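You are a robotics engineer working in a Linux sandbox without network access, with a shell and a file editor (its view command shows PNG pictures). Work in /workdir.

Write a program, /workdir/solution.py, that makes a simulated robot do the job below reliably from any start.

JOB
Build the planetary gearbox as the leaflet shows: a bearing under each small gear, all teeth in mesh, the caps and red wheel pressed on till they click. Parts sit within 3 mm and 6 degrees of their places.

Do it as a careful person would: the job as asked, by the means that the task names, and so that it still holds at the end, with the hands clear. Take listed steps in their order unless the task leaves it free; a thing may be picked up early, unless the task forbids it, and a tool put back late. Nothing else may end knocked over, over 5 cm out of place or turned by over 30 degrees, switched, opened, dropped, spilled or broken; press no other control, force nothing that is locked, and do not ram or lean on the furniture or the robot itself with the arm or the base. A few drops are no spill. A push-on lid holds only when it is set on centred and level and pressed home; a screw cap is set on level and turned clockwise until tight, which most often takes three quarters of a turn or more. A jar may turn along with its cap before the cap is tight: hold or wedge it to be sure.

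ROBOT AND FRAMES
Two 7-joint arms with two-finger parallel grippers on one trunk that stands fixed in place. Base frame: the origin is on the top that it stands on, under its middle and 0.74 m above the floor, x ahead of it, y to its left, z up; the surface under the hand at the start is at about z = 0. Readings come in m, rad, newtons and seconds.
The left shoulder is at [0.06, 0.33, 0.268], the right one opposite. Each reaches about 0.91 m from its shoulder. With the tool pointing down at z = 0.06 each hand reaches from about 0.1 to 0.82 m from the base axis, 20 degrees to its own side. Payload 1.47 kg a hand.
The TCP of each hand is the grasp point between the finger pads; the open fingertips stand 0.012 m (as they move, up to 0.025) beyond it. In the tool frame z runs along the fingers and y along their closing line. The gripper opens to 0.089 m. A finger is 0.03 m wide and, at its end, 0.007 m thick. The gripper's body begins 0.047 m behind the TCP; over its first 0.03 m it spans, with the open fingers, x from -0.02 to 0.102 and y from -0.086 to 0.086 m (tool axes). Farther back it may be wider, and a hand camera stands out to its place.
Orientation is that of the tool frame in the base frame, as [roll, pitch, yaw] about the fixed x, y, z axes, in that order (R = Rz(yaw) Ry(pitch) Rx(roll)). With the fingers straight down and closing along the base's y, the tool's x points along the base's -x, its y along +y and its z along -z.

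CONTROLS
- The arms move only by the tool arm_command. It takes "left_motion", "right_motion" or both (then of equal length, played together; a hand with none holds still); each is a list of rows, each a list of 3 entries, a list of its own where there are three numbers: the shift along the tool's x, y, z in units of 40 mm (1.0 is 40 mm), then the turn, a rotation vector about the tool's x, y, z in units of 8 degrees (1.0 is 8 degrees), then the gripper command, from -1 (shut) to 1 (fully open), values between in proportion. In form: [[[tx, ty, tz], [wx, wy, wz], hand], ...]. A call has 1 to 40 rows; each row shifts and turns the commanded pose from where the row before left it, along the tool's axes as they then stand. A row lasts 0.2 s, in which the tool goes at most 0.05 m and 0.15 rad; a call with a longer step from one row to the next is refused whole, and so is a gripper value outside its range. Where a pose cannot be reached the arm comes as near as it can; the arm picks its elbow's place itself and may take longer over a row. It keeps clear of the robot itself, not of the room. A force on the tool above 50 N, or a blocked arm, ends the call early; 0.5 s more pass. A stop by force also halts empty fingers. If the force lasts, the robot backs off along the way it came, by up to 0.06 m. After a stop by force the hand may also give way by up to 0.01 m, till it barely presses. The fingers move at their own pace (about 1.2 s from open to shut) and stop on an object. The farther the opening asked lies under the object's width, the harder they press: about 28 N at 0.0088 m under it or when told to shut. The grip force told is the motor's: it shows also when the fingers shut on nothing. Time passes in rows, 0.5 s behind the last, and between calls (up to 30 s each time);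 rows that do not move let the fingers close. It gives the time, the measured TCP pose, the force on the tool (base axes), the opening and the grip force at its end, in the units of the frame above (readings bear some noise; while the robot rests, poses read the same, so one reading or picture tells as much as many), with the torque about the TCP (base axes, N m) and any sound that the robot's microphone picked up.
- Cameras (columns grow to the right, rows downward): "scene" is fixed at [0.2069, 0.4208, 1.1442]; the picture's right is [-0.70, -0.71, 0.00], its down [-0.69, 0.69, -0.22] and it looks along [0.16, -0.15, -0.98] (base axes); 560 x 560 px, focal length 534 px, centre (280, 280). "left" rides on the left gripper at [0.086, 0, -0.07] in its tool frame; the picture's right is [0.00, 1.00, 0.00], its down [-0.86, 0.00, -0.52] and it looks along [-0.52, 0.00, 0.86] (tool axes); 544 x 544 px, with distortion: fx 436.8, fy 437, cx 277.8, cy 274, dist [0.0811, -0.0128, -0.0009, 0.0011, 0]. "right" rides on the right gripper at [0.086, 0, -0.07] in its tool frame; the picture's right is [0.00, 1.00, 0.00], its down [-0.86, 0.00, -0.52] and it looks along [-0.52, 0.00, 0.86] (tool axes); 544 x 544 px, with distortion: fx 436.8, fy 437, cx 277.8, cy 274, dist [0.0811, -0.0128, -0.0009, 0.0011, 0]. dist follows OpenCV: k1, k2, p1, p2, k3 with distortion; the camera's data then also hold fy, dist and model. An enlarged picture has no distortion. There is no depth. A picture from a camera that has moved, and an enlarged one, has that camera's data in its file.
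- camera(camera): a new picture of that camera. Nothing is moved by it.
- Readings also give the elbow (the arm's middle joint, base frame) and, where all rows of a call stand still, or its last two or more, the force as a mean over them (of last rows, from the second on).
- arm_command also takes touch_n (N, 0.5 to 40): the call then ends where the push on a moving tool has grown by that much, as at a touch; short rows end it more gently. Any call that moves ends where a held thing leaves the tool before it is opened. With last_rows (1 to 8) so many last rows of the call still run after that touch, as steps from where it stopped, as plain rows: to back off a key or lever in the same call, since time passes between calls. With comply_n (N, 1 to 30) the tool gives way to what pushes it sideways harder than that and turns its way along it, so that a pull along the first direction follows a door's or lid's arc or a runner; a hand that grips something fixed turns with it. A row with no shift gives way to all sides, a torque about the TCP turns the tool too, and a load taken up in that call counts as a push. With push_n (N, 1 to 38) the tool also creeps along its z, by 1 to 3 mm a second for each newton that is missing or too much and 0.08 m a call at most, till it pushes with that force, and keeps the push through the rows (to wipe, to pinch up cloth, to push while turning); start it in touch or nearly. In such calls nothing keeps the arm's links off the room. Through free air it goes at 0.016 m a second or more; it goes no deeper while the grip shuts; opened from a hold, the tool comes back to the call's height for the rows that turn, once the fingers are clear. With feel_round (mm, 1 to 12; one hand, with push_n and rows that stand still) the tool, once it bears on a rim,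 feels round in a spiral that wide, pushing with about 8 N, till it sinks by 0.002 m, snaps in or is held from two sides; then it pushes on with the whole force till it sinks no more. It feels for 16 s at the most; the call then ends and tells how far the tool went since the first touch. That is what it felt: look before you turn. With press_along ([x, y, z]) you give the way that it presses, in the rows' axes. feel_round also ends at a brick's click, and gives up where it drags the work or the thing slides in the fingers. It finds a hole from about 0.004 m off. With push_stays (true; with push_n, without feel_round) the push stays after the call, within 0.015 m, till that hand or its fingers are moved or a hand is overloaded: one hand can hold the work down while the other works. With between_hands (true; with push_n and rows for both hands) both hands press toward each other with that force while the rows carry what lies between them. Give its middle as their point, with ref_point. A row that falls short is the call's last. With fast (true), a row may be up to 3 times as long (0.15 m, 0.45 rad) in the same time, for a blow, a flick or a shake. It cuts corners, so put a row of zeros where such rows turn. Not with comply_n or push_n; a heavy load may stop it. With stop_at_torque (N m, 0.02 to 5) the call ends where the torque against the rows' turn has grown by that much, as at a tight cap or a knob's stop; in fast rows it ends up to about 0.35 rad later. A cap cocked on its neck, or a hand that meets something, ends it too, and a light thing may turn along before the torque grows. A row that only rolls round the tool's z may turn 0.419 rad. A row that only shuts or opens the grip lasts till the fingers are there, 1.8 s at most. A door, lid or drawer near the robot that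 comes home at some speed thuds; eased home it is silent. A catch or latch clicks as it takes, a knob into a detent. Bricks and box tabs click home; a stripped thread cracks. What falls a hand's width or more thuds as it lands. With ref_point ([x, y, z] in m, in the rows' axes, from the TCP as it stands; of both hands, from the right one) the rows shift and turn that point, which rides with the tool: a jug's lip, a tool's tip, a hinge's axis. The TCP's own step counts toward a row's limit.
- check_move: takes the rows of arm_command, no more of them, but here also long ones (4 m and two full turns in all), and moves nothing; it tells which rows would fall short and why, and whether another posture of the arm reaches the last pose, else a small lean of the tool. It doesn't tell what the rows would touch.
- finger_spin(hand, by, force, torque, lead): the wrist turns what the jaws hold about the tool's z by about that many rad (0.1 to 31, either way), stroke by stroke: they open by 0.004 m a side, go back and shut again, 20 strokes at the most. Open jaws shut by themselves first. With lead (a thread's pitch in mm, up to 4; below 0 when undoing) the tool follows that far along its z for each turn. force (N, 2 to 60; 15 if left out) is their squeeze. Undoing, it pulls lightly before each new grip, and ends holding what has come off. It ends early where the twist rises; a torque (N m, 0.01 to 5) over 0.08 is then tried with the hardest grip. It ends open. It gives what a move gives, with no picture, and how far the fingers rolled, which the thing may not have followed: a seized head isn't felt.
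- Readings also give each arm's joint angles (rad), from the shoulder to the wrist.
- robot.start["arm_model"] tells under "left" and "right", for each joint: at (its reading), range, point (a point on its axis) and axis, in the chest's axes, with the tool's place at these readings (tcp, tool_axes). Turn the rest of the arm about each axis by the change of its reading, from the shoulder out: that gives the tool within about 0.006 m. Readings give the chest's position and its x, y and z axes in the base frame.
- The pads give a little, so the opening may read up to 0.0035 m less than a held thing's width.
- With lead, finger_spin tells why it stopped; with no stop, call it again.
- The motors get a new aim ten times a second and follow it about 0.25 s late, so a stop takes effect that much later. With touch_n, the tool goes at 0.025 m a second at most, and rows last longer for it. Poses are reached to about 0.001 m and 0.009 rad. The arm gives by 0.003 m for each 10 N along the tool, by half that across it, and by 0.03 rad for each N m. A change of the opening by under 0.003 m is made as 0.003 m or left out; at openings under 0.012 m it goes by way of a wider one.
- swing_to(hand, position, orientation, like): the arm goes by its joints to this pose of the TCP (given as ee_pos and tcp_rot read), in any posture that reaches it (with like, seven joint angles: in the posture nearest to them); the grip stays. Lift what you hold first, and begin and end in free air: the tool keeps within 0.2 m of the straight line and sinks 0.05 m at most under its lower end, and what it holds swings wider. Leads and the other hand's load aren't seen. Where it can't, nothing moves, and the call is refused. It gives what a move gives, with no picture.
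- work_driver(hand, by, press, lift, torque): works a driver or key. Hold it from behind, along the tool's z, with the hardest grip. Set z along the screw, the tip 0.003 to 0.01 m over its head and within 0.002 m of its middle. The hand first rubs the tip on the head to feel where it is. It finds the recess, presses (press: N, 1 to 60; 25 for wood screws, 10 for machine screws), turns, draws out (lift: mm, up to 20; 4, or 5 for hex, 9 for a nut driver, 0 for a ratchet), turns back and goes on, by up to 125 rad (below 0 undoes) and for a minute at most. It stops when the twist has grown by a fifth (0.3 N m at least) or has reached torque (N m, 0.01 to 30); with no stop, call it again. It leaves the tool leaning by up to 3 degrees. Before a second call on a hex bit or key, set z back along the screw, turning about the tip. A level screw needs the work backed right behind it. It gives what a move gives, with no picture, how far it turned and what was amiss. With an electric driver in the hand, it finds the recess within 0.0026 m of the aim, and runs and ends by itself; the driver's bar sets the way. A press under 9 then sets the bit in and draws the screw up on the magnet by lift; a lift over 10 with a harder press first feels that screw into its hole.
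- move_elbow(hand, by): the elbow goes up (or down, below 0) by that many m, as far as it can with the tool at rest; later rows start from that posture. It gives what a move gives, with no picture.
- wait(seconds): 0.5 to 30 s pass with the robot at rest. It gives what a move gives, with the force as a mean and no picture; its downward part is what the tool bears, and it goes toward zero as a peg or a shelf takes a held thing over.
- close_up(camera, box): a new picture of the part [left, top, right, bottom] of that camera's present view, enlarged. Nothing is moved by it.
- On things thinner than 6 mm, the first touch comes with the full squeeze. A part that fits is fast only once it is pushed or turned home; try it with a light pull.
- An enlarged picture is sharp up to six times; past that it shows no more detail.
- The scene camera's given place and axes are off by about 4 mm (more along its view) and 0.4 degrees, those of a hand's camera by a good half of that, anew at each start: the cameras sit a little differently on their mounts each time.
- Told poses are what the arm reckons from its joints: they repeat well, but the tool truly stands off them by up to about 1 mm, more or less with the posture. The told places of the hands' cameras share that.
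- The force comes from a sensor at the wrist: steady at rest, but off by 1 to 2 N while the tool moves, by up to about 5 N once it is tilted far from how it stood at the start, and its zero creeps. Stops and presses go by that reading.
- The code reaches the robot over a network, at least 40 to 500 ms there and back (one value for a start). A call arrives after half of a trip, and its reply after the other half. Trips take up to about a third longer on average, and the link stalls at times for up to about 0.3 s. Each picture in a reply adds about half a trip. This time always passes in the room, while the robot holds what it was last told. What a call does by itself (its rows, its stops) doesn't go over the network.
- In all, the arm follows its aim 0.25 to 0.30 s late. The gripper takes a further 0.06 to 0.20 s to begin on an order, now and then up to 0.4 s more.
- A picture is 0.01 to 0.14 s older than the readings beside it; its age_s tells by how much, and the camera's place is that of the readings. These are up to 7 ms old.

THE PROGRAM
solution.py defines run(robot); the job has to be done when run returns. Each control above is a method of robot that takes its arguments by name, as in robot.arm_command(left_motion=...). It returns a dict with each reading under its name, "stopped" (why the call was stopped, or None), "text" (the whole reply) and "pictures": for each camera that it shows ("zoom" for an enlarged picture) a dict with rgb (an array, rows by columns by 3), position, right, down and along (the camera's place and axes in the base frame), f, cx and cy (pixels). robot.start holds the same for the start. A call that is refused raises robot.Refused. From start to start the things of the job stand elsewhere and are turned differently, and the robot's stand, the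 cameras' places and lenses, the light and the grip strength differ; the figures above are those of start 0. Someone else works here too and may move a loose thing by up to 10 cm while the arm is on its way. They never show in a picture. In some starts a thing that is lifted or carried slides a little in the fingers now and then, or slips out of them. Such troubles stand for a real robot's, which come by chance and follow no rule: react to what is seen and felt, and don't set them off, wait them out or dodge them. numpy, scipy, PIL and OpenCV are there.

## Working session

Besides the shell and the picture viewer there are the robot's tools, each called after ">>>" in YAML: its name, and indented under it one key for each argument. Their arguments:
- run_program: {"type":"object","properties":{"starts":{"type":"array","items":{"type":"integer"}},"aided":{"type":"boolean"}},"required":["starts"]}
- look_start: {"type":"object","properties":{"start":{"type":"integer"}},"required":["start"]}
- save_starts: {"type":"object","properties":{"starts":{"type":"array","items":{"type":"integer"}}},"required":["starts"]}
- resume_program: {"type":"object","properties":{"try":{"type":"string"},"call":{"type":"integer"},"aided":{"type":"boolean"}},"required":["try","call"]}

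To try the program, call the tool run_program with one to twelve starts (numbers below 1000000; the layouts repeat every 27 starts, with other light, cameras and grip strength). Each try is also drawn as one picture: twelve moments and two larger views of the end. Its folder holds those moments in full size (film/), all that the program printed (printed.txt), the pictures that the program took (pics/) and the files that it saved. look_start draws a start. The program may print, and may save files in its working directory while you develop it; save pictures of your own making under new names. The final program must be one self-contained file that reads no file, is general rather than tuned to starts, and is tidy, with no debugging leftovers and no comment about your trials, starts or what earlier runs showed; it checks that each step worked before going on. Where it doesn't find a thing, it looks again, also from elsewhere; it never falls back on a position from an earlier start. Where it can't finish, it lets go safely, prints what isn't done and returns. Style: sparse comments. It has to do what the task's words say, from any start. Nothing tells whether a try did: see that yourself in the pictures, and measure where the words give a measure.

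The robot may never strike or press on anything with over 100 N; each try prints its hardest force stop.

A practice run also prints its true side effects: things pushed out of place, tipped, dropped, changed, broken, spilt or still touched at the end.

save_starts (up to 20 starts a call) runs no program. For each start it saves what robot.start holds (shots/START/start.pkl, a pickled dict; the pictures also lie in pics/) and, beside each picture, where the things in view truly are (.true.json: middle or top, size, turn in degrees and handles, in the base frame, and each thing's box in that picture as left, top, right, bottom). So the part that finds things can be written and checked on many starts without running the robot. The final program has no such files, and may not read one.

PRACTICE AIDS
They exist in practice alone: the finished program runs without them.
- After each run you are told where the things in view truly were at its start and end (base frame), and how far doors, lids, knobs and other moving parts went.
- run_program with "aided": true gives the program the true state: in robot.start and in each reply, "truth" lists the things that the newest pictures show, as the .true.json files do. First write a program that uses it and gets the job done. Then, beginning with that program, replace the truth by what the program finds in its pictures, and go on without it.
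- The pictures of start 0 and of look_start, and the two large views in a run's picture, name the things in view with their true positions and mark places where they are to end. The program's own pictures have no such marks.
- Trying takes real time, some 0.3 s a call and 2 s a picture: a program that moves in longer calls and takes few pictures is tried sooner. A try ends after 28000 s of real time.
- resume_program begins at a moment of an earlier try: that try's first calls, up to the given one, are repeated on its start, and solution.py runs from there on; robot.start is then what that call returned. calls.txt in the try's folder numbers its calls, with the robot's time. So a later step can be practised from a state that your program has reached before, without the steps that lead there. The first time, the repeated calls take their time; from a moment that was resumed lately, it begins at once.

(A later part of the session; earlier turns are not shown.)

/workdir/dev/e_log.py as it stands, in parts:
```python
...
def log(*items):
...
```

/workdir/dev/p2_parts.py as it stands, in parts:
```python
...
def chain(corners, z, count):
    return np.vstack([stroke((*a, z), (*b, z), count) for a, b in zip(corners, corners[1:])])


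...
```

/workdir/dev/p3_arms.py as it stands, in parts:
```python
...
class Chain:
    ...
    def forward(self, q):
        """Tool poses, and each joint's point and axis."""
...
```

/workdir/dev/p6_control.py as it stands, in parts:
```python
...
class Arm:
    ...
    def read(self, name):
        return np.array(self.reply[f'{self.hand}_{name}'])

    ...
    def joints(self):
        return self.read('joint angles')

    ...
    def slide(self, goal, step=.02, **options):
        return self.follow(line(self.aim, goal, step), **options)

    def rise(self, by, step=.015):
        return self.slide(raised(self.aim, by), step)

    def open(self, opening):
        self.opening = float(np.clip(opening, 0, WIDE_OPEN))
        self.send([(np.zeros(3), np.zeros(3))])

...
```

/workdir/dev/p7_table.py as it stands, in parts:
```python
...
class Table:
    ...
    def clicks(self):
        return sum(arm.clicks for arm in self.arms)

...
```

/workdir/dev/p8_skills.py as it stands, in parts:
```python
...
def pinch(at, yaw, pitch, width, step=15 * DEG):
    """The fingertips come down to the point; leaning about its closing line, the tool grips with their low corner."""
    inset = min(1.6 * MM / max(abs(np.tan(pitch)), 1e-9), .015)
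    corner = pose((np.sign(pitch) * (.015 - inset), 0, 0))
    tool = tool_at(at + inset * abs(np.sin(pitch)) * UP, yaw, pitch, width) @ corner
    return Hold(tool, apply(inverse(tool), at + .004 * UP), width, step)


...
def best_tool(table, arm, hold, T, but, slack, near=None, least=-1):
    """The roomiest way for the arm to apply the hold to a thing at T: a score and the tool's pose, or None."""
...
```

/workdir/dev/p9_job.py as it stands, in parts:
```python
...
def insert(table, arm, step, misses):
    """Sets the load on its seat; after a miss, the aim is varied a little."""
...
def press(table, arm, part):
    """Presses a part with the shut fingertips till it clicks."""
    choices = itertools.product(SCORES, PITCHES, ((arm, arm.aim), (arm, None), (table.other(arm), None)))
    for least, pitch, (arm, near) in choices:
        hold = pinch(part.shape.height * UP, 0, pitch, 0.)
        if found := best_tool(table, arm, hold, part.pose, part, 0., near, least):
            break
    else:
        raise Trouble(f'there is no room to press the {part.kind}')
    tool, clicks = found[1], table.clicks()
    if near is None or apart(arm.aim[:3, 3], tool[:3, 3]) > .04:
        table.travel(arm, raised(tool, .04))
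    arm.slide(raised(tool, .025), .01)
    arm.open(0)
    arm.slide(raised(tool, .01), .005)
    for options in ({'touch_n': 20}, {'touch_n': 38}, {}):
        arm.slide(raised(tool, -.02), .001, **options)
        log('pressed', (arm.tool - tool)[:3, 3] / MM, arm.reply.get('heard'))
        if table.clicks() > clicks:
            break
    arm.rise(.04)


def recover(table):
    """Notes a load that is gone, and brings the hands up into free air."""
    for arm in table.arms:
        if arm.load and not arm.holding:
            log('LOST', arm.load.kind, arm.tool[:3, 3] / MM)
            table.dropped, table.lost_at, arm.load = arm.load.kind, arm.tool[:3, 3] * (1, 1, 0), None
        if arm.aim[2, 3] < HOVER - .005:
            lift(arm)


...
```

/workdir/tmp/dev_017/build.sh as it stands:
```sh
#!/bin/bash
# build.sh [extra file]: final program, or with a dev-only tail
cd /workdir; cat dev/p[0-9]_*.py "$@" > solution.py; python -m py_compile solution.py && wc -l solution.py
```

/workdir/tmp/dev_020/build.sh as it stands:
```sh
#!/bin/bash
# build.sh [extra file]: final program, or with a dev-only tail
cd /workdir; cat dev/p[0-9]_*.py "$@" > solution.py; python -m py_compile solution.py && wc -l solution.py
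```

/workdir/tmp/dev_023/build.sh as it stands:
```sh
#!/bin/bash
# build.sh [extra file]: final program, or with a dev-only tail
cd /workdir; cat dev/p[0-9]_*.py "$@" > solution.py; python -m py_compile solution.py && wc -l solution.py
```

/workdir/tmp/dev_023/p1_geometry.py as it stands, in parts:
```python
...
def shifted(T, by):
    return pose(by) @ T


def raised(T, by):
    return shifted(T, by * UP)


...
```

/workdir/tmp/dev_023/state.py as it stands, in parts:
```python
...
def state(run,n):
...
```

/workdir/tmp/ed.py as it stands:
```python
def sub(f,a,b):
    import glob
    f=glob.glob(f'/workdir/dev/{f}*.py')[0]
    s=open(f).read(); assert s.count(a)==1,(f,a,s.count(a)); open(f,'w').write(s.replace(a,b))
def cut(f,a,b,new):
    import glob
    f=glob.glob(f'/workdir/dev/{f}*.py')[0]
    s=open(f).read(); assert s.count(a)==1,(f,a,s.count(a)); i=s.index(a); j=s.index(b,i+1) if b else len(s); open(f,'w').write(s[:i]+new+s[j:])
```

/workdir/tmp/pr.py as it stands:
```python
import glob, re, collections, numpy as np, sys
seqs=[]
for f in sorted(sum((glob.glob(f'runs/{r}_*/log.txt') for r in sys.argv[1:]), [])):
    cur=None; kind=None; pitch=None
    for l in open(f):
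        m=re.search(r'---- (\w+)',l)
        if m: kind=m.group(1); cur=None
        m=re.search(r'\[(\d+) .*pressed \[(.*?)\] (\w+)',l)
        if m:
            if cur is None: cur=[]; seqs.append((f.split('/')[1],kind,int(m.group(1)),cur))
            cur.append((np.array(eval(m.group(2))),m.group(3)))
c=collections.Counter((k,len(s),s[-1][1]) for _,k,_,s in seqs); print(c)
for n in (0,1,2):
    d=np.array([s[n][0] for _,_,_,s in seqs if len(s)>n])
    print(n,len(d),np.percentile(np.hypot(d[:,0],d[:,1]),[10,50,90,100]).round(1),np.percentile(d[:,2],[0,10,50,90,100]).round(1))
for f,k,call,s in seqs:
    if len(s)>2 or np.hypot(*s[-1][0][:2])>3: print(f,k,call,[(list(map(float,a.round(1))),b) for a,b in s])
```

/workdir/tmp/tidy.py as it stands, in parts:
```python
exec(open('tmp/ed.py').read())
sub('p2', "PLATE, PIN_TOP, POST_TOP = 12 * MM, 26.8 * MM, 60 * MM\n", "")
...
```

```bash
cd /workdir; python - <<'EOF'
exec(open('tmp/ed.py').read())
cut('p9', "    arm.slide(raised(tool, .01), .005)\n    for options in", "def recover(table):", '''    drift = np.zeros(3)
    for options in ({'touch_n': 20}, {'touch_n': 38}, {}):
        # Under load the fingertips slide over the top, so each harder press starts a little to the other side.
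        start = shifted(tool, -drift)
        arm.slide(raised(start, .008), .005)
        arm.slide(raised(start, -.02), .001, **options)
        log('pressed', (arm.tool - tool)[:3, 3] / MM, arm.reply.get('heard'))
        arm.aim = arm.tool
        if table.clicks() > clicks:
            break
        drift = ((arm.tool - start)[:3, 3] * (1, 1, 0)).clip(-.002, .002)
        arm.rise(.008, .004)
    arm.rise(.04)


''')
EOF
sed -n '/^def press/,/^def recover/p' dev/p9_job.py; dev/build.sh dev/e_log.py
```

```text
def press(table, arm, part):
    """Presses a part with the shut fingertips till it clicks."""
    choices = itertools.product(SCORES, PITCHES, ((arm, arm.aim), (arm, None), (table.other(arm), None)))
    for least, pitch, (arm, near) in choices:
        hold = pinch(part.shape.height * UP, 0, pitch, 0.)
        if found := best_tool(table, arm, hold, part.pose, part, 0., near, least):
            break
    else:
        raise Trouble(f'there is no room to press the {part.kind}')
    tool, clicks = found[1], table.clicks()
    if near is None or apart(arm.aim[:3, 3], tool[:3, 3]) > .04:
        table.travel(arm, raised(tool, .04))
    arm.slide(raised(tool, .025), .01)
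    arm.open(0)
    drift = np.zeros(3)
    for options in ({'touch_n': 20}, {'touch_n': 38}, {}):
        # Under load the fingertips slide over the top, so each harder press starts a little to the other side.
        start = shifted(tool, -drift)
        arm.slide(raised(start, .008), .005)
        arm.slide(raised(start, -.02), .001, **options)
        log('pressed', (arm.tool - tool)[:3, 3] / MM, arm.reply.get('heard'))
        arm.aim = arm.tool
        if table.clicks() > clicks:
            break
        drift = ((arm.tool - start)[:3, 3] * (1, 1, 0)).clip(-.002, .002)
        arm.rise(.008, .004)
    arm.rise(.04)


def recover(table):
2249 solution.py
```

```bash
cd /workdir; python - <<'EOF'
exec(open('tmp/ed.py').read())
sub('p9', "        arm.slide(raised(start, .008), .005)\n        arm.slide(raised(start, -.02), .001, **options)\n", "        arm.slide(raised(start, .01), .005)\n        if not arm.slide(raised(start, -.02), .001, **options):\n            arm.aim = arm.tool\n")
sub('p9', "arm.reply.get('heard'))\n        arm.aim = arm.tool\n", "arm.reply.get('heard'))\n")
EOF
dev/build.sh dev/e_log.py
```

```text
2249 solution.py
```

>>> run_program:
  starts: [1000,1005,1021,1023,1024,5423,5426,5408]

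```text
start 1000: the program ran to its end; ended at 1094 s after 563 calls; force stops 0; side effects: none; picture: runs/027_start1000/film.png
truly, at the start (base frame, m): gearbox base middle [0.258, 0.246, 0.03], turned -83.0 degrees; ball bearing middle [0.467, 0.418, 0.016], turned -101.0 degrees; ball bearing middle [0.459, 0.378, 0.016], turned -101.0 degrees; ball bearing middle [0.452, 0.339, 0.016], turned -101.0 degrees; ball bearing middle [0.444, 0.3, 0.016], turned -101.0 degrees; sun gear middle [0.359, 0.39, 0.025], turned 102.0 degrees; planet gear middle [0.396, 0.578, 0.013], turned 18.0 degrees; planet gear middle [0.157, 0.563, 0.013], turned -92.0 degrees; planet gear middle [0.105, 0.649, 0.013], turned -141.0 degrees; ring gear middle [0.2, 0.435, 0.008], turned -108.0 degrees; spacer middle [0.376, 0.193, 0.015], turned 125.0 degrees; spacer middle [0.094, -0.01, 0.015], turned 64.0 degrees; spacer middle [0.398, 0.064, 0.015], turned 74.0 degrees; spacer middle [0.366, 0.115, 0.015], turned 13.0 degrees; cover frame middle [0.224, 0.052, 0.014], turned -79.0 degrees; locking cap middle [0.457, 0.065, 0.008], turned 50.0 degrees
truly, at the end (base frame, m): gearbox base middle [0.258, 0.248, 0.03], turned -82.0 degrees; sun gear middle [0.258, 0.248, 0.039], turned 36.0 degrees; planet gear middle [0.236, 0.277, 0.027], turned 23.0 degrees; planet gear middle [0.293, 0.253, 0.027], turned -154.0 degrees; planet gear middle [0.244, 0.215, 0.027], turned -100.0 degrees; ring gear middle [0.257, 0.249, 0.02], turned -122.0 degrees; spacer middle [0.207, 0.181, 0.027], turned 10.0 degrees; spacer middle [0.19, 0.299, 0.027], turned 1.0 degrees; spacer middle [0.309, 0.316, 0.027], turned -84.0 degrees; cover frame middle [0.259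, 0.248, 0.045], turned -172.0 degrees; locking cap middle [0.309, 0.316, 0.058], turned -43.0 degrees; locking cap middle [0.19, 0.299, 0.058], turned -151.0 degrees; locking cap middle [0.207, 0.18, 0.058], turned 130.0 degrees; locking cap middle [0.325, 0.197, 0.058], turned -97.0 degrees; drive wheel middle [0.258, 0.248, 0.061], turned -124.0 degrees; cover rest middle [0.224, 0.052, 0.005], turned -79.0 degrees
The gearbox is built.

start 1005: the program ran to its end; ended at 1402 s after 651 calls; force stops 16, the hardest at 58 N; side effects: none; picture: runs/027_start1005/film.png
truly, at the start (base frame, m): gearbox base middle [0.272, 0.265, 0.03], turned -87.0 degrees; ball bearing middle [0.408, 0.549, 0.016], turned -90.0 degrees; ball bearing middle [0.407, 0.509, 0.016], turned -90.0 degrees; ball bearing middle [0.407, 0.469, 0.016], turned -90.0 degrees; ball bearing middle [0.407, 0.429, 0.016], turned -90.0 degrees; sun gear middle [0.064, 0.452, 0.025], turned -31.0 degrees; planet gear middle [0.289, 0.591, 0.013], turned 167.0 degrees; planet gear middle [0.108, 0.548, 0.013], turned 43.0 degrees; ring gear middle [0.28, 0.471, 0.008], turned -96.0 degrees; spacer middle [0.021, 0.172, 0.015], turned 112.0 degrees; spacer middle [0.401, 0.21, 0.015], turned -125.0 degrees; spacer middle [0.533, 0.05, 0.015], turned -80.0 degrees; cover frame middle [0.246, 0.031, 0.011], turned 100.0 degrees; locking cap middle [0.401, 0.01, 0.008], turned -119.0 degrees; locking cap middle [0.396, 0.073, 0.008], turned -31.0 degrees; locking cap middle [0.3, -0.095, 0.008], turned 39.0 degrees
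truly, at the end (base frame, m): gearbox base middle [0.275, 0.265, 0.03], turned -88.0 degrees; sun gear middle [0.275, 0.265, 0.039], turned 62.0 degrees; planet gear middle [0.256, 0.295, 0.027], turned -71.0 degrees; planet gear middle [0.258, 0.233, 0.027], turned 20.0 degrees; planet gear middle [0.311, 0.266, 0.027], turned -44.0 degrees; ring gear middle [0.276, 0.264, 0.02], turned -168.0 degrees; spacer middle [0.337, 0.206, 0.027], turned 81.0 degrees; spacer middle [0.213, 0.322, 0.027], turned -125.0 degrees; spacer middle [0.333, 0.327, 0.027], turned -76.0 degrees; spacer middle [0.217, 0.203, 0.027], turned -154.0 degrees; cover frame middle [0.275, 0.265, 0.045], turned 92.0 degrees; locking cap middle [0.337, 0.207, 0.058], turned -43.0 degrees; locking cap middle [0.213, 0.322, 0.058], turned -9.0 degrees; locking cap middle [0.333, 0.327, 0.058], turned 131.0 degrees; drive wheel middle [0.275, 0.265, 0.061], turned 125.0 degrees; leaflet middle [0.544, 0.349, 0.133], turned -90.0 degrees
The gearbox is built.

start 1021: the program ran to its end; ended at 827 s after 422 calls; force stops 0; side effects: none; picture: runs/027_start1021/film.png
truly, at the start (base frame, m): gearbox base middle [0.293, 0.053, 0.03], turned 94.0 degrees; ball bearing middle [0.394, 0.35, 0.016], turned -114.0 degrees; ball bearing middle [0.378, 0.313, 0.016], turned -114.0 degrees; ball bearing middle [0.362, 0.276, 0.016], turned -114.0 degrees; ball bearing middle [0.346, 0.24, 0.016], turned -114.0 degrees; sun gear middle [0.369, 0.448, 0.025], turned -76.0 degrees; planet gear middle [0.26, 0.322, 0.013], turned -176.0 degrees; planet gear middle [0.473, 0.353, 0.013], turned 68.0 degrees; planet gear middle [0.283, 0.435, 0.013], turned 29.0 degrees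; ring gear middle [0.085, 0.161, 0.008], turned 89.0 degrees; spacer middle [0.422, -0.242, 0.015], turned -40.0 degrees; spacer middle [0.249, -0.268, 0.015], turned -143.0 degrees; spacer middle [0.136, -0.118, 0.015], turned 153.0 degrees; cover frame middle [0.28, -0.14, 0.014], turned -90.0 degrees; locking cap middle [0.424, -0.131, 0.008], turned -107.0 degrees; locking cap middle [0.049, -0.112, 0.008], turned -126.0 degrees
truly, at the end (base frame, m): gearbox base middle [0.294, 0.053, 0.03], turned 94.0 degrees; sun gear middle [0.294, 0.053, 0.039], turned -146.0 degrees; planet gear middle [0.309, 0.086, 0.027], turned 170.0 degrees; planet gear middle [0.258, 0.05, 0.027], turned -129.0 degrees; planet gear middle [0.314, 0.023, 0.027], turned -70.0 degrees; ring gear middle [0.294, 0.053, 0.02], turned 105.0 degrees; spacer middle [0.349, 0.117, 0.027], turned 61.0 degrees; spacer middle [0.239, -0.011, 0.027], turned 10.0 degrees; spacer middle [0.358, -0.003, 0.027], turned -108.0 degrees; spacer middle [0.229, 0.109, 0.027], turned 37.0 degrees; cover frame middle [0.294, 0.053, 0.045], turned 4.0 degrees; locking cap middle [0.229, 0.108, 0.058], turned -103.0 degrees; locking cap middle [0.238, -0.012, 0.058], turned -120.0 degrees; locking cap middle [0.358, -0.002, 0.058], turned 47.0 degrees; drive wheel middle [0.294, 0.053, 0.061], turned 91.0 degrees; cover rest middle [0.28, -0.14, 0.005], turned -90.0 degrees
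The gearbox is built.

start 1023: the program ran to its end; ended at 1039 s after 470 calls; force stops 0; side effects: none; picture: runs/027_start1023/film.png
truly, at the start (base frame, m): gearbox base middle [0.388, 0.234, 0.03], turned -139.0 degrees; ball bearing middle [0.656, 0.382, 0.016], turned -116.0 degrees; ball bearing middle [0.639, 0.346, 0.016], turned -116.0 degrees; ball bearing middle [0.621, 0.31, 0.016], turned -116.0 degrees; ball bearing middle [0.604, 0.274, 0.016], turned -116.0 degrees; sun gear middle [0.417, 0.612, 0.025], turned 158.0 degrees; planet gear middle [0.513, 0.441, 0.013], turned 38.0 degrees; planet gear middle [0.667, 0.645, 0.013], turned -26.0 degrees; planet gear middle [0.623, 0.519, 0.013], turned -154.0 degrees; ring gear middle [0.335, 0.471, 0.008], turned 83.0 degrees; spacer middle [0.263, -0.101, 0.015], turned 172.0 degrees; spacer middle [0.095, 0.224, 0.015], turned 161.0 degrees; spacer middle [0.212, 0.262, 0.015], turned 176.0 degrees; cover frame middle [0.27, 0.038, 0.012], turned -137.0 degrees; locking cap middle [0.133, -0.011, 0.008], turned -128.0 degrees; locking cap middle [0.18, 0.371, 0.008], turned 10.0 degrees
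truly, at the end (base frame, m): gearbox base middle [0.389, 0.233, 0.03], turned -139.0 degrees; sun gear middle [0.389, 0.234, 0.039], turned 100.0 degrees; planet gear middle [0.412, 0.206, 0.027], turned -35.0 degrees; planet gear middle [0.354, 0.227, 0.027], turned -63.0 degrees; planet gear middle [0.401, 0.267, 0.027], turned -94.0 degrees; ring gear middle [0.389, 0.233, 0.02], turned 41.0 degrees; spacer middle [0.395, 0.318, 0.027], turned -7.0 degrees; spacer middle [0.383, 0.149, 0.027], turned -148.0 degrees; spacer middle [0.304, 0.24, 0.027], turned -126.0 degrees; spacer middle [0.474, 0.227, 0.027], turned -8.0 degrees; cover frame middle [0.389, 0.234, 0.045], turned -49.0 degrees; locking cap middle [0.395, 0.318, 0.058], turned 137.0 degrees; locking cap middle [0.304, 0.24, 0.058], turned 112.0 degrees; locking cap middle [0.473, 0.227, 0.058], turned -17.0 degrees; locking cap middle [0.382, 0.149, 0.058], turned -50.0 degrees; drive wheel middle [0.389, 0.234, 0.061], turned -38.0 degrees
The gearbox is built.

start 1024: the program ran to its end; ended at 879 s after 472 calls; force stops 0; side effects: none; picture: runs/027_start1024/film.png
truly, at the start (base frame, m): gearbox base middle [0.358, 0.196, 0.03], turned -137.0 degrees; ball bearing middle [0.597, 0.195, 0.016], turned -146.0 degrees; ball bearing middle [0.563, 0.172, 0.016], turned -146.0 degrees; ball bearing middle [0.53, 0.15, 0.016], turned -146.0 degrees; ball bearing middle [0.497, 0.127, 0.016], turned -146.0 degrees; sun gear middle [0.681, 0.546, 0.025], turned -71.0 degrees; planet gear middle [0.626, 0.505, 0.013], turned 118.0 degrees; planet gear middle [0.633, 0.266, 0.013], turned -3.0 degrees; planet gear middle [0.271, 0.492, 0.013], turned -131.0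 degrees; ring gear middle [0.47, 0.334, 0.008], turned -133.0 degrees; spacer middle [0.111, -0.127, 0.015], turned 100.0 degrees; spacer middle [-0.026, -0.083, 0.015], turned 26.0 degrees; spacer middle [0.0, 0.102, 0.015], turned -139.0 degrees; cover frame middle [0.197, 0.049, 0.014], turned -149.0 degrees; locking cap middle [0.216, -0.215, 0.008], turned 39.0 degrees; locking cap middle [0.448, 0.045, 0.008], turned 136.0 degrees
truly, at the end (base frame, m): gearbox base middle [0.359, 0.196, 0.03], turned -137.0 degrees; sun gear middle [0.359, 0.196, 0.039], turned -77.0 degrees; planet gear middle [0.324, 0.188, 0.027], turned 119.0 degrees; planet gear middle [0.369, 0.23, 0.027], turned -122.0 degrees; planet gear middle [0.383, 0.17, 0.027], turned 149.0 degrees; ring gear middle [0.359, 0.196, 0.02], turned -147.0 degrees; spacer middle [0.356, 0.111, 0.027], turned 83.0 degrees; spacer middle [0.273, 0.199, 0.027], turned 177.0 degrees; spacer middle [0.362, 0.281, 0.027], turned 24.0 degrees; cover frame middle [0.359, 0.196, 0.045], turned -47.0 degrees; locking cap middle [0.361, 0.281, 0.058], turned -175.0 degrees; locking cap middle [0.356, 0.111, 0.058], turned 179.0 degrees; locking cap middle [0.274, 0.199, 0.058], turned -152.0 degrees; locking cap middle [0.443, 0.193, 0.058], turned -137.0 degrees; drive wheel middle [0.359, 0.196, 0.061], turned -58.0 degrees; cover rest middle [0.197, 0.05, 0.005], turned -149.0 degrees
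The gearbox is built.

start 5423: the program ran to its end; ended at 1436 s after 589 calls; force stops 0; side effects: none; picture: runs/027_start5423/film.png
truly, at the start (base frame, m): gearbox base middle [0.382, 0.099, 0.03], turned 11.0 degrees; ball bearing middle [0.522, -0.151, 0.016], turned 141.0 degrees; ball bearing middle [0.491, -0.126, 0.016], turned 141.0 degrees; ball bearing middle [0.459, -0.101, 0.016], turned 141.0 degrees; ball bearing middle [0.428, -0.076, 0.016], turned 141.0 degrees; sun gear middle [0.598, -0.097, 0.025], turned -152.0 degrees; planet gear middle [0.596, 0.284, 0.013], turned -36.0 degrees; planet gear middle [0.739, 0.095, 0.013], turned -124.0 degrees; planet gear middle [0.707, -0.074, 0.013], turned -80.0 degrees; ring gear middle [0.561, 0.065, 0.008], turned 99.0 degrees; spacer middle [0.067, -0.137, 0.015], turned 11.0 degrees; spacer middle [0.064, 0.228, 0.015], turned -49.0 degrees; spacer middle [0.054, -0.206, 0.015], turned 103.0 degrees; spacer middle [-0.038, 0.092, 0.015], turned 38.0 degrees; cover frame middle [0.197, 0.013, 0.014], turned -177.0 degrees; locking cap middle [0.186, -0.097, 0.008], turned -149.0 degrees
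truly, at the end (base frame, m): gearbox base middle [0.384, 0.098, 0.03], turned 11.0 degrees; sun gear middle [0.384, 0.098, 0.039], turned -138.0 degrees; planet gear middle [0.418, 0.086, 0.027], turned 146.0 degrees; planet gear middle [0.357, 0.074, 0.027], turned -95.0 degrees; planet gear middle [0.377, 0.133, 0.027], turned -6.0 degrees; ring gear middle [0.384, 0.098, 0.02], turned 151.0 degrees; spacer middle [0.431, 0.169, 0.027], turned -153.0 degrees; spacer middle [0.454, 0.051, 0.027], turned 35.0 degrees; spacer middle [0.313, 0.145, 0.027], turned 35.0 degrees; spacer middle [0.337, 0.027, 0.027], turned -28.0 degrees; cover frame middle [0.384, 0.098, 0.045], turned -79.0 degrees; locking cap middle [0.313, 0.145, 0.058], turned -108.0 degrees; locking cap middle [0.454, 0.051, 0.058], turned -9.0 degrees; locking cap middle [0.431, 0.169, 0.058], turned 163.0 degrees; locking cap middle [0.337, 0.027, 0.058], turned -111.0 degrees; drive wheel middle [0.384, 0.098, 0.061], turned -127.0 degrees
The gearbox is built.

start 5426: the program ran to its end; ended at 1048 s after 540 calls; force stops 0; side effects: none; picture: runs/027_start5426/film.png
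truly, at the start (base frame, m): gearbox base middle [0.304, 0.203, 0.03], turned -128.0 degrees; ball bearing middle [0.576, 0.323, 0.016], turned -126.0 degrees; ball bearing middle [0.552, 0.291, 0.016], turned -126.0 degrees; ball bearing middle [0.529, 0.258, 0.016], turned -126.0 degrees; ball bearing middle [0.506, 0.226, 0.016], turned -126.0 degrees; sun gear middle [0.504, 0.616, 0.025], turned -155.0 degrees; planet gear middle [0.276, 0.486, 0.013], turned 95.0 degrees; planet gear middle [0.643, 0.28, 0.013], turned -127.0 degrees; planet gear middle [0.65, 0.379, 0.013], turned -158.0 degrees; ring gear middle [0.393, 0.357, 0.008], turned -130.0 degrees; spacer middle [0.112, 0.211, 0.015], turned -124.0 degrees; spacer middle [-0.082, 0.103, 0.015], turned -22.0 degrees; spacer middle [0.255, -0.072, 0.015], turned -76.0 degrees; spacer middle [0.394, 0.126, 0.015], turned -115.0 degrees; cover frame middle [0.17, 0.057, 0.014], turned -135.0 degrees; locking cap middle [0.182, 0.301, 0.008], turned -103.0 degrees
truly, at the end (base frame, m): gearbox base middle [0.305, 0.203, 0.03], turned -128.0 degrees; sun gear middle [0.305, 0.203, 0.039], turned 142.0 degrees; planet gear middle [0.333, 0.181, 0.027], turned 7.0 degrees; planet gear middle [0.271, 0.189, 0.027], turned -141.0 degrees; planet gear middle [0.31, 0.238, 0.027], turned 96.0 degrees; ring gear middle [0.306, 0.202, 0.02], turned 112.0 degrees; spacer middle [0.22, 0.192, 0.027], turned 93.0 degrees; spacer middle [0.294, 0.287, 0.027], turned 15.0 degrees; spacer middle [0.389, 0.213, 0.027], turned 96.0 degrees; spacer middle [0.315, 0.119, 0.027], turned -79.0 degrees; cover frame middle [0.305, 0.203, 0.045], turned -38.0 degrees; locking cap middle [0.295, 0.287, 0.058], turned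 40.0 degrees; locking cap middle [0.389, 0.213, 0.058], turned -134.0 degrees; locking cap middle [0.22, 0.193, 0.058], turned 16.0 degrees; locking cap middle [0.314, 0.119, 0.058], turned 168.0 degrees; drive wheel middle [0.305, 0.203, 0.061], turned -102.0 degrees
The gearbox is built.

start 5408: the program ran to its end; ended at 980 s after 467 calls; force stops 0; side effects: none; picture: runs/027_start5408/film.png
truly, at the start (base frame, m): gearbox base middle [0.565, 0.111, 0.03], turned 10.0 degrees; ball bearing middle [0.727, -0.144, 0.016], turned 176.0 degrees; ball bearing middle [0.687, -0.141, 0.016], turned 176.0 degrees; ball bearing middle [0.647, -0.138, 0.016], turned 176.0 degrees; ball bearing middle [0.607, -0.135, 0.016], turned 176.0 degrees; sun gear middle [0.746, -0.06, 0.025], turned 49.0 degrees; planet gear middle [0.76, 0.203, 0.013], turned 98.0 degrees; planet gear middle [0.647, 0.24, 0.013], turned 151.0 degrees; planet gear middle [0.873, -0.262, 0.013], turned -18.0 degrees; ring gear middle [0.771, 0.055, 0.008], turned 178.0 degrees; spacer middle [0.15, -0.16, 0.015], turned 116.0 degrees; spacer middle [0.43, 0.104, 0.015], turned -71.0 degrees; spacer middle [0.393, 0.165, 0.015], turned -39.0 degrees; spacer middle [0.33, -0.097, 0.015], turned -93.0 degrees; cover frame middle [0.323, 0.008, 0.014], turned 171.0 degrees; locking cap middle [0.359, -0.133, 0.008], turned -88.0 degrees
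truly, at the end (base frame, m): gearbox base middle [0.565, 0.11, 0.03], turned 9.0 degrees; sun gear middle [0.566, 0.11, 0.039], turned 69.0 degrees; planet gear middle [0.538, 0.087, 0.027], turned 26.0 degrees; planet gear middle [0.56, 0.145, 0.027], turned 83.0 degrees; planet gear middle [0.599, 0.097, 0.027], turned 85.0 degrees; ring gear middle [0.566, 0.109, 0.02], turned -91.0 degrees; spacer middle [0.634, 0.06, 0.027], turned -131.0 degrees; spacer middle [0.615, 0.179, 0.027], turned 14.0 degrees; spacer middle [0.496, 0.159, 0.027], turned -45.0 degrees; spacer middle [0.516, 0.041, 0.027], turned -158.0 degrees; cover frame middle [0.566, 0.11, 0.045], turned -171.0 degrees; locking cap middle [0.516, 0.041, 0.058], turned 11.0 degrees; locking cap middle [0.634, 0.061, 0.058], turned -106.0 degrees; locking cap middle [0.496, 0.159, 0.058], turned -115.0 degrees; locking cap middle [0.614, 0.179, 0.058], turned -158.0 degrees; drive wheel middle [0.566, 0.11, 0.061], turned 126.0 degrees
The gearbox is built.
```

```bash
cd /workdir; grep -E "TROUBLE|BUG|STOP" runs/027_*/log.txt | grep -v "left the tool" | cut -c6-150; python tmp/pr.py 027
```

```text
027_start1000/log.txt:[134 256s p39] TROUBLE the sun is no longer there
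027_start1000/log.txt:[221 415s p62] TROUBLE the planet has slipped out
027_start1000/log.txt:[231 440s p65] TROUBLE the left arm would meet the robot
027_start1000/log.txt:[242 462s p66] TROUBLE the left arm would meet the robot
027_start1005/log.txt:[413 880s p111] STOP arm_command stopped in row 29 (left hand): the force on the tool passed its limit at 53 N (the reading
027_start1005/log.txt:[415 882s p111] TROUBLE the cap does not click
027_start1005/log.txt:[425 908s p111] STOP arm_command stopped in row 29 (left hand): the force on the tool passed its limit at 52 N (the reading
027_start1005/log.txt:[427 910s p111] TROUBLE the cap does not click
027_start1005/log.txt:[437 935s p111] STOP arm_command stopped in row 28 (left hand): the force on the tool passed its limit at 54 N (the reading
027_start1005/log.txt:[439 937s p111] TROUBLE the cap does not click
027_start1005/log.txt:[449 962s p111] STOP arm_command stopped in row 30 (left hand): the force on the tool passed its limit at 56 N (the reading
027_start1005/log.txt:[451 965s p111] TROUBLE the cap does not click
027_start1005/log.txt:[461 990s p111] STOP arm_command stopped in row 30 (left hand): the force on the tool passed its limit at 52 N (the reading
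027_start1005/log.txt:[463 993s p111] TROUBLE the cap does not click
027_start1005/log.txt:[473 1018s p111] STOP arm_command stopped in row 30 (left hand): the force on the tool passed its limit at 57 N (the readin
027_start1005/log.txt:[475 1020s p111] TROUBLE the cap does not click
027_start1005/log.txt:[485 1045s p111] STOP arm_command stopped in row 29 (left hand): the force on the tool passed its limit at 53 N (the readin
027_start1005/log.txt:[487 1047s p111] TROUBLE the cap does not click
027_start1005/log.txt:[497 1072s p111] STOP arm_command stopped in row 30 (left hand): the force on the tool passed its limit at 52 N (the readin
027_start1005/log.txt:[499 1074s p111] TROUBLE the cap does not click
027_start1005/log.txt:[509 1099s p111] STOP arm_command stopped in row 27 (left hand): the force on the tool passed its limit at 51 N (the readin
027_start1005/log.txt:[511 1101s p111] TROUBLE the cap does not click
027_start1005/log.txt:[521 1126s p111] STOP arm_command stopped in row 29 (left hand): the force on the tool passed its limit at 54 N (the readin
027_start1005/log.txt:[523 1129s p111] TROUBLE the cap does not click
027_start1005/log.txt:[533 1153s p111] STOP arm_command stopped in row 30 (left hand): the force on the tool passed its limit at 52 N (the readin
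027_start1005/log.txt:[535 1156s p111] TROUBLE the cap does not click
027_start1005/log.txt:[545 1180s p111] STOP arm_command stopped in row 30 (left hand): the force on the tool passed its limit at 52 N (the readin
027_start1005/log.txt:[547 1183s p111] TROUBLE the cap does not click
027_start1005/log.txt:[557 1208s p111] STOP arm_command stopped in row 30 (left hand): the force on the tool passed its limit at 53 N (the readin
027_start1005/log.txt:[559 1210s p111] TROUBLE the cap does not click
027_start1005/log.txt:[569 1235s p111] STOP arm_command stopped in row 30 (left hand): the force on the tool passed its limit at 52 N (the readin
027_start1005/log.txt:[571 1237s p111] TROUBLE the cap does not click
027_start1005/log.txt:[581 1262s p111] STOP arm_command stopped in row 28 (left hand): the force on the tool passed its limit at 58 N (the readin
027_start1005/log.txt:[583 1265s p111] TROUBLE the cap does not click
027_start1005/log.txt:[647 1398s p121] STOP arm_command stopped in row 22 (right hand): the force on the tool passed its limit at 51 N (the readi
027_start1021/log.txt:[50 102s p18] TROUBLE the bearing has slipped out
027_start5408/log.txt:[183 378s p60] TROUBLE the fingers met something above the planet
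027_start5423/log.txt:[128 299s p43] TROUBLE the planet has slipped out
027_start5423/log.txt:[517 1261s p137] TROUBLE there is no room to take the cap
027_start5426/log.txt:[476 930s p119] TROUBLE the left arm would meet the robot
Counter({('cap', 1, 'snap'): 17, ('cap', 2, 'snap'): 15, ('cap', 3, 'None'): 15, ('wheel', 1, 'snap'): 5, ('wheel', 2, 'snap'): 2, ('wheel', 3, 'None'): 1})
0 55 [0.4 0.9 1.5 2. ] [-2.6 -2.2 -0.8  0.5  1.5]
1 33 [0.6 1.3 3.1 4. ] [-3.1 -2.5 -1.5 -0.2  0.4]
2 16 [0.7 2.4 4.4 5.1] [-3.2 -3.  -2.4 -1.7  0. ]
027_start1005 cap 407 [([1.7, -1.0, -1.2], 'None'), ([0.7, -0.3, -2.2], 'None'), ([1.8, -0.6, -2.6], 'None')]
027_start1005 cap 419 [([0.9, -1.1, -2.6], 'None'), ([-0.1, 0.8, -1.8], 'None'), ([2.2, -1.1, -2.3], 'None')]
027_start1005 cap 431 [([0.9, 0.2, -2.3], 'None'), ([2.0, -2.4, -2.8], 'None'), ([0.7, 1.4, -1.7], 'None')]
027_start1005 cap 443 [([-0.0, -0.1, -2.3], 'None'), ([1.1, -0.9, -2.7], 'None'), ([1.7, -0.6, -2.2], 'None')]
027_start1005 cap 455 [([-0.0, -0.3, -2.2], 'None'), ([3.7, -1.7, -3.1], 'None'), ([2.2, -0.4, -2.4], 'None')]
027_start1005 cap 467 [([1.0, -0.7, -2.3], 'None'), ([0.4, 0.0, -2.0], 'None'), ([2.2, -1.1, -2.2], 'None')]
027_start1005 cap 479 [([0.7, -0.7, -2.1], 'None'), ([-0.7, 0.5, -1.2], 'None'), ([2.9, -1.6, -2.7], 'None')]
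027_start1005 cap 491 [([0.3, -1.0, -2.0], 'None'), ([0.3, 1.3, -2.1], 'None'), ([3.1, -2.6, -2.9], 'None')]
027_start1005 cap 503 [([0.7, -0.9, -1.9], 'None'), ([0.4, 0.7, -1.6], 'None'), ([-0.6, 0.3, -1.7], 'None')]
027_start1005 cap 515 [([0.9, -0.9, -1.9], 'None'), ([-1.1, 0.7, -1.6], 'None'), ([3.4, -1.0, -2.4], 'None')]
027_start1005 cap 527 [([1.3, -0.7, -2.3], 'None'), ([-1.4, 0.7, -1.8], 'None'), ([3.6, -2.0, -2.6], 'None')]
027_start1005 cap 539 [([1.1, -1.3, -2.1], 'None'), ([-0.7, 1.6, -1.5], 'None'), ([3.7, -3.5, -3.0], 'None')]
027_start1005 cap 551 [([1.1, -1.2, -2.1], 'None'), ([-1.0, 1.7, -1.5], 'None'), ([3.7, -2.8, -3.2], 'None')]
027_start1005 cap 563 [([0.7, -1.4, -2.2], 'None'), ([0.6, 1.7, -1.5], 'None'), ([1.3, -2.5, -2.5], 'None')]
027_start1005 cap 575 [([0.3, -0.2, -1.7], 'None'), ([3.3, -1.9, -2.6], 'None'), ([0.2, 0.6, -1.8], 'None')]
027_start1005 wheel 641 [([0.2, 0.4, 1.1], 'None'), ([0.5, -0.1, -0.1], 'None'), ([0.7, 0.2, 0.0], 'None')]
027_start5423 cap 541 [([0.2, 0.8, 1.2], 'None'), ([3.3, 0.5, -0.1], 'snap')]
```

```bash
cd /workdir; grep -n "" runs/027_start1005/log.txt | sed -n '/\[39[0-9] /,/\[415 /p;/\[57[0-9] /,$p' | cut -d: -f2- | grep -v "in hand\|base \|measured\|closed" | cut -c1-110 | head -60; python - <<'EOF'
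import re
print(open('/workdir/runs/027_start1005/calls.txt').read().split('\n')[580:590])
EOF
ls runs/027_start1005/film
```

```text
[398 845s p110] lowered 0.09 [-0.05,-0.09,-0.08] [-0.37,0.16,-0.32]
[401 848s p111] seated [0.09,0.12,0.66] [-0.14,-0.35,0.00] q 0.95
[407 863s p111] pressed [1.68,-0.99,-1.22] None
[410 871s p111] pressed [0.68,-0.29,-2.22] None
[413 880s p111] pressed [1.78,-0.59,-2.62] None
[415 882s p111] TROUBLE the cap does not click
[571 1237s p111] TROUBLE the cap does not click
[571 1237s p111] ---- cap 14
[575 1246s p111] pressed [0.28,-0.19,-1.72] None
[578 1254s p111] pressed [3.28,-1.89,-2.62] None
[581 1262s p111] pressed [0.18,0.61,-1.82] None
[583 1265s p111] TROUBLE the cap does not click
[583 1265s p111] ---- cap 15
[587 1273s p111] pressed [0.78,-0.39,-1.82] None
[590 1280s p111] pressed [-0.52,0.31,-1.32] snap
[591 1282s p111] ---- cap 0
[591 1282s p111] plan right [364.25,-172.40,8.00] False pitch 0.00 lean 0.00
[611 1323s p115] lowered 0.51 [-0.27,0.09,-0.51] [-0.58,0.42,-0.79]
[614 1327s p116] seated [0.29,0.45,0.45] [0.15,-0.24,-0.00] q 0.94
[618 1336s p116] pressed [0.01,0.27,-0.99] snap
[619 1338s p116] ---- wheel 0
[619 1338s p116] plan right [482.42,63.11,9.00] False pitch 0.00 lean 0.00
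[624 1344s p118] hole 0.14
[634 1368s p120] lowered 1.16 [0.15,0.34,-1.16] [-0.44,0.31,-0.60]
[637 1371s p121] seated [0.21,-0.60,1.16] [-0.00,-0.03,-0.14] q 0.92
[641 1382s p121] pressed [0.19,0.40,1.11] None
[644 1391s p121] pressed [0.49,-0.10,-0.09] None
[647 1398s p121] pressed [0.69,0.20,0.01] None
[650 1402s p121] end 3460
['581 1262.2 s arm_command', '582 1263.3 s arm_command', '583 1264.6 s arm_command', '584 1266.0 s arm_command', '585 1266.8 s arm_command', '586 1268.1 s arm_command', '587 1272.7 s arm_command', '588 1273.8 s arm_command', '589 1274.7 s arm_command', '590 1280.2 s arm_command']
00_0s.png
01_53s.png
02_95s.png
03_142s.png
04_229s.png
05_325s.png
06_507s.png
07_707s.png
08_919s.png
09_1074s.png
10_1255s.png
11_1402s.png
```

View /workdir/runs/027_start1005/film.png

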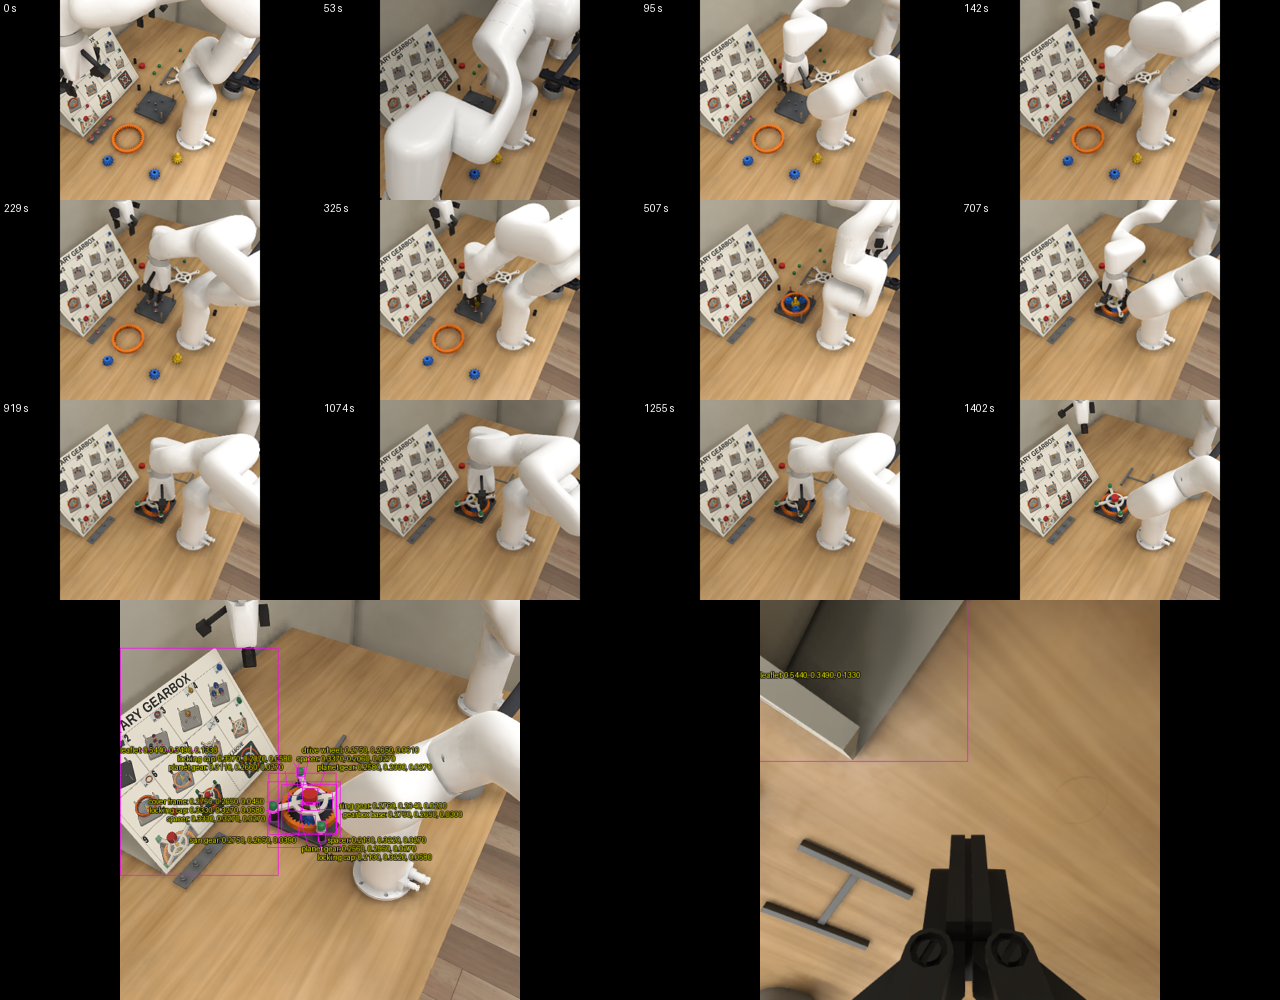

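```bash
cd /workdir; export OMP_NUM_THREADS=1 OPENBLAS_NUM_THREADS=1; cat dev/state.py | head -40; cat > tmp/q1.py <<'EOF'
import sys; sys.path.insert(0,'/workdir/dev'); sys.path.insert(0,'/workdir')
exec(open('/workdir/dev/state.py').read())
table = state('027_start1005', 415)
part = table.built[-1]
print(part.kind, part.middle)
for arm in table.arms:
    T = arm.chain.forward(arm.joints[None])[0][0]
    print(arm.hand, arm.joints.round(2), T[:3,3].round(4), T[:3,2].round(3), T[:3,0].round(2))
for pitch in PITCHES[:3]:
    for arm in table.arms:
        f = best_tool(table, arm, pinch(.016*UP,0,pitch,0.), part.pose, part, 0.)
        print(arm.hand, round(pitch/DEG), f and round(f[0],2))
EOF
python tmp/q1.py
```

```text
exec(open('/workdir/dev/insp.py').read())
import glob
class _R: pass
def state(run,n):
    s=pickle.load(open(f'/workdir/runs/{run}/t{n}.pkl','rb')); r=_R(); r.start=pickle.load(open(f'/workdir/runs/{run}/start.pkl','rb'))
    T=Table.__new__(Table); T.robot=r; T.arms=[Arm(r,h) for h in HANDS]
    T.room=Room(s['leaflet'],{a.hand:a.chain for a in T.arms}); T.cells=apply(s['leaflet'],grid(*CELLS,[0])); T.bare=s['bare']; T.barred=[]; T.dropped=s['dropped']; T.wood=s['wood']
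    b,T.built,T.loose=[[Thing(k,p) for k,p in xs] for xs in s['things']]; T.base=b[0]; T.random=np.random.default_rng(0)
    for a,(q,g,m,l) in zip(T.arms,s['arms']):
        a.mount=m; a.aim=a.chain.forward(q[None])[0][0]; a.reply=dict(a.reply); a.reply[a.hand+'_joint angles']=q
    T.stations={a.hand:T.plan_stations(a) for a in T.arms}; T.shoulders={a.hand:T.plan_shoulders(a) for a in T.arms}
    return T
def why(T,thing,pitches,step=5,slack=PICK_SLACK):
    for arm in T.arms:
        for p in pitches:
            hold=holds(thing.kind,p*DEG)[0]; hold.step=step*DEG; tools=hold.tools(thing.pose)
            q,f=arm.chain.solve(tools); q2,f2=arm.chain.solve([hover_over(t) for t in tools]); body=gripper_balls(hold.width+slack)
            r,t,_=T.gaps(arm,q,body,T.things(thing)); r2,t2,_=T.gaps(arm,q2,body,T.things(thing)); fl=T.gaps(arm,q,body[body[:,2]<-.02],[])[2]
            ok=np.flatnonzero(f)
            if len(ok):
                o=ok[np.argsort(-np.minimum(np.minimum(r,t+.005),np.minimum(r2,t2+.005))[ok]+1*~f2[ok])[:3]]
                print(arm.hand,p,len(ok),(f&f2).sum(),' | '.join(f'yaw {yaw_of(tools[i])/DEG:.0f} room {r[i]/MM:.0f},{r2[i]/MM:.0f} th {t[i]/MM:.0f},{t2[i]/MM:.0f} fl {fl[i]/MM:.0f} {f2[i]}' for i in o))
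cap [0.21 0.32 0.06]
left [ 0.44 -1.05 -0.14  3.02 -0.28  1.38  2.6 ] [0.21 0.32 0.14] [-0.13  0.22 -0.97] [-0.52  0.82  0.26]
right [-2.72  0.21 -0.08  1.91  0.02  1.03 -1.22] [-0.43 -0.51  0.18] [ 0.01 -0.   -1.  ] [-0.02 -1.    0.  ]
left 0 None
right 0 1.08
left 15 1.73
right 15 1.37
left -15 2.0
right -15 1.92
```

```bash
cd /workdir; cat > solution.py <<'EOF'
import numpy as np
def run(robot):
    still = [[0,0,0],[0,0,0],-1]
    def show(tag, r):
        print(tag, r['clock'], r['right_ee_pos'], r.get('right_mean force'), r.get('heard'), (r['stopped'] or '')[:30])
        return r.get('heard')
    for n in (20, 25, 30, 34, 38):
        if show(n, robot.arm_command(right_motion=[still]*14, push_n=n)):
            return
    r = robot.arm_command(right_motion=[[[0,0,.025],[0,0,0],-1]]*9 + [still]*4)
    show('pos', r)
    for i in range(10):
        r = robot.arm_command(right_motion=[[[0,0,.02],[0,0,0],-1]] + [still]*6)
        if show('pos', r) or r['stopped']:
            break
    show('after', robot.arm_command(right_motion=[[[0,0,-.3],[0,0,0],-1]]*2))
EOF
```

```text
(no output)
```

>>> resume_program:
  try: "027_start1005"
  call: 641

```text
start 1005: the program ran to its end; ended at 1449 s after 17 calls; force stops 4, the hardest at 54 N; side effects: none; picture: runs/028_start1005/film.png
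truly, at the start (base frame, m): gearbox base middle [0.272, 0.265, 0.03], turned -87.0 degrees; ball bearing middle [0.408, 0.549, 0.016], turned -90.0 degrees; ball bearing middle [0.407, 0.509, 0.016], turned -90.0 degrees; ball bearing middle [0.407, 0.469, 0.016], turned -90.0 degrees; ball bearing middle [0.407, 0.429, 0.016], turned -90.0 degrees; sun gear middle [0.064, 0.452, 0.025], turned -31.0 degrees; planet gear middle [0.289, 0.591, 0.013], turned 167.0 degrees; planet gear middle [0.108, 0.548, 0.013], turned 43.0 degrees; ring gear middle [0.28, 0.471, 0.008], turned -96.0 degrees; spacer middle [0.021, 0.172, 0.015], turned 112.0 degrees; spacer middle [0.401, 0.21, 0.015], turned -125.0 degrees; spacer middle [0.533, 0.05, 0.015], turned -80.0 degrees; cover frame middle [0.246, 0.031, 0.011], turned 100.0 degrees; locking cap middle [0.401, 0.01, 0.008], turned -119.0 degrees; locking cap middle [0.396, 0.073, 0.008], turned -31.0 degrees; locking cap middle [0.3, -0.095, 0.008], turned 39.0 degrees
truly, at the end (base frame, m): gearbox base middle [0.287, 0.257, 0.03], turned -93.0 degrees; ball bearing middle [0.271, 0.289, 0.018], turned -154.0 degrees; ball bearing middle [0.267, 0.227, 0.018], turned 117.0 degrees; ball bearing middle [0.323, 0.255, 0.018], turned 177.0 degrees; ball bearing middle [0.287, 0.258, 0.018], turned 173.0 degrees; sun gear middle [0.287, 0.258, 0.039], turned 52.0 degrees; planet gear middle [0.271, 0.29, 0.027], turned -75.0 degrees; planet gear middle [0.267, 0.228, 0.027], turned 15.0 degrees; planet gear middle [0.323, 0.255, 0.027], turned -47.0 degrees; ring gear middle [0.287, 0.258, 0.02], turned -173.0 degrees; spacer middle [0.343, 0.194, 0.027], turned 75.0 degrees; spacer middle [0.231, 0.321, 0.027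], turned -132.0 degrees; spacer middle [0.351, 0.314, 0.027], turned -82.0 degrees; spacer middle [0.223, 0.201, 0.027], turned -160.0 degrees; cover frame middle [0.287, 0.258, 0.045], turned 87.0 degrees; locking cap middle [0.343, 0.194, 0.058], turned -49.0 degrees
20 1408.9 [0.2817, 0.2678, 0.1091] [0.0, -6.46, 18.21] None 
25 1412.3 [0.2832, 0.2685, 0.1091] [0.7, -7.84, 24.55] None 
30 1415.9 [0.2857, 0.2699, 0.1092] [2.39, -7.88, 29.25] None 
34 1419.4 [0.2885, 0.2709, 0.1088] [5.03, -7.57, 33.43] None 
38 1422.9 [0.2905, 0.2714, 0.1084] [5.81, -8.92, 37.44] None 
pos 1426.7 [0.2972, 0.2727, 0.1062] [12.96, -7.96, 44.39] None stopped in row 13 (right hand)
pos 1428.8 [0.2971, 0.273, 0.1054] [0.1, -0.46, -0.12] None 
pos 1430.9 [0.2971, 0.273, 0.1053] [0.09, -0.45, -0.13] None 
pos 1433.0 [0.2973, 0.273, 0.1041] [0.07, -0.45, 0.0] None 
pos 1435.1 [0.297, 0.2729, 0.103] [0.1, -0.48, 0.12] None 
pos 1437.2 [0.297, 0.2729, 0.1026] [0.11, -0.53, 1.53] None 
pos 1439.3 [0.297, 0.2728, 0.1025] [-0.01, -0.97, 2.6] None 
pos 1441.4 [0.2972, 0.273, 0.1025] [-0.07, -1.32, 3.84] None 
pos 1443.5 [0.2975, 0.2734, 0.1025] [-0.07, -1.72, 5.1] None 
pos 1445.6 [0.2977, 0.2736, 0.1024] [-0.07, -1.61, 5.06] None 
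pos 1447.7 [0.2981, 0.2738, 0.1028] [-0.03, -2.03, 6.14] None 
after 1448.8 [0.2961, 0.2719, 0.1218] None None
```

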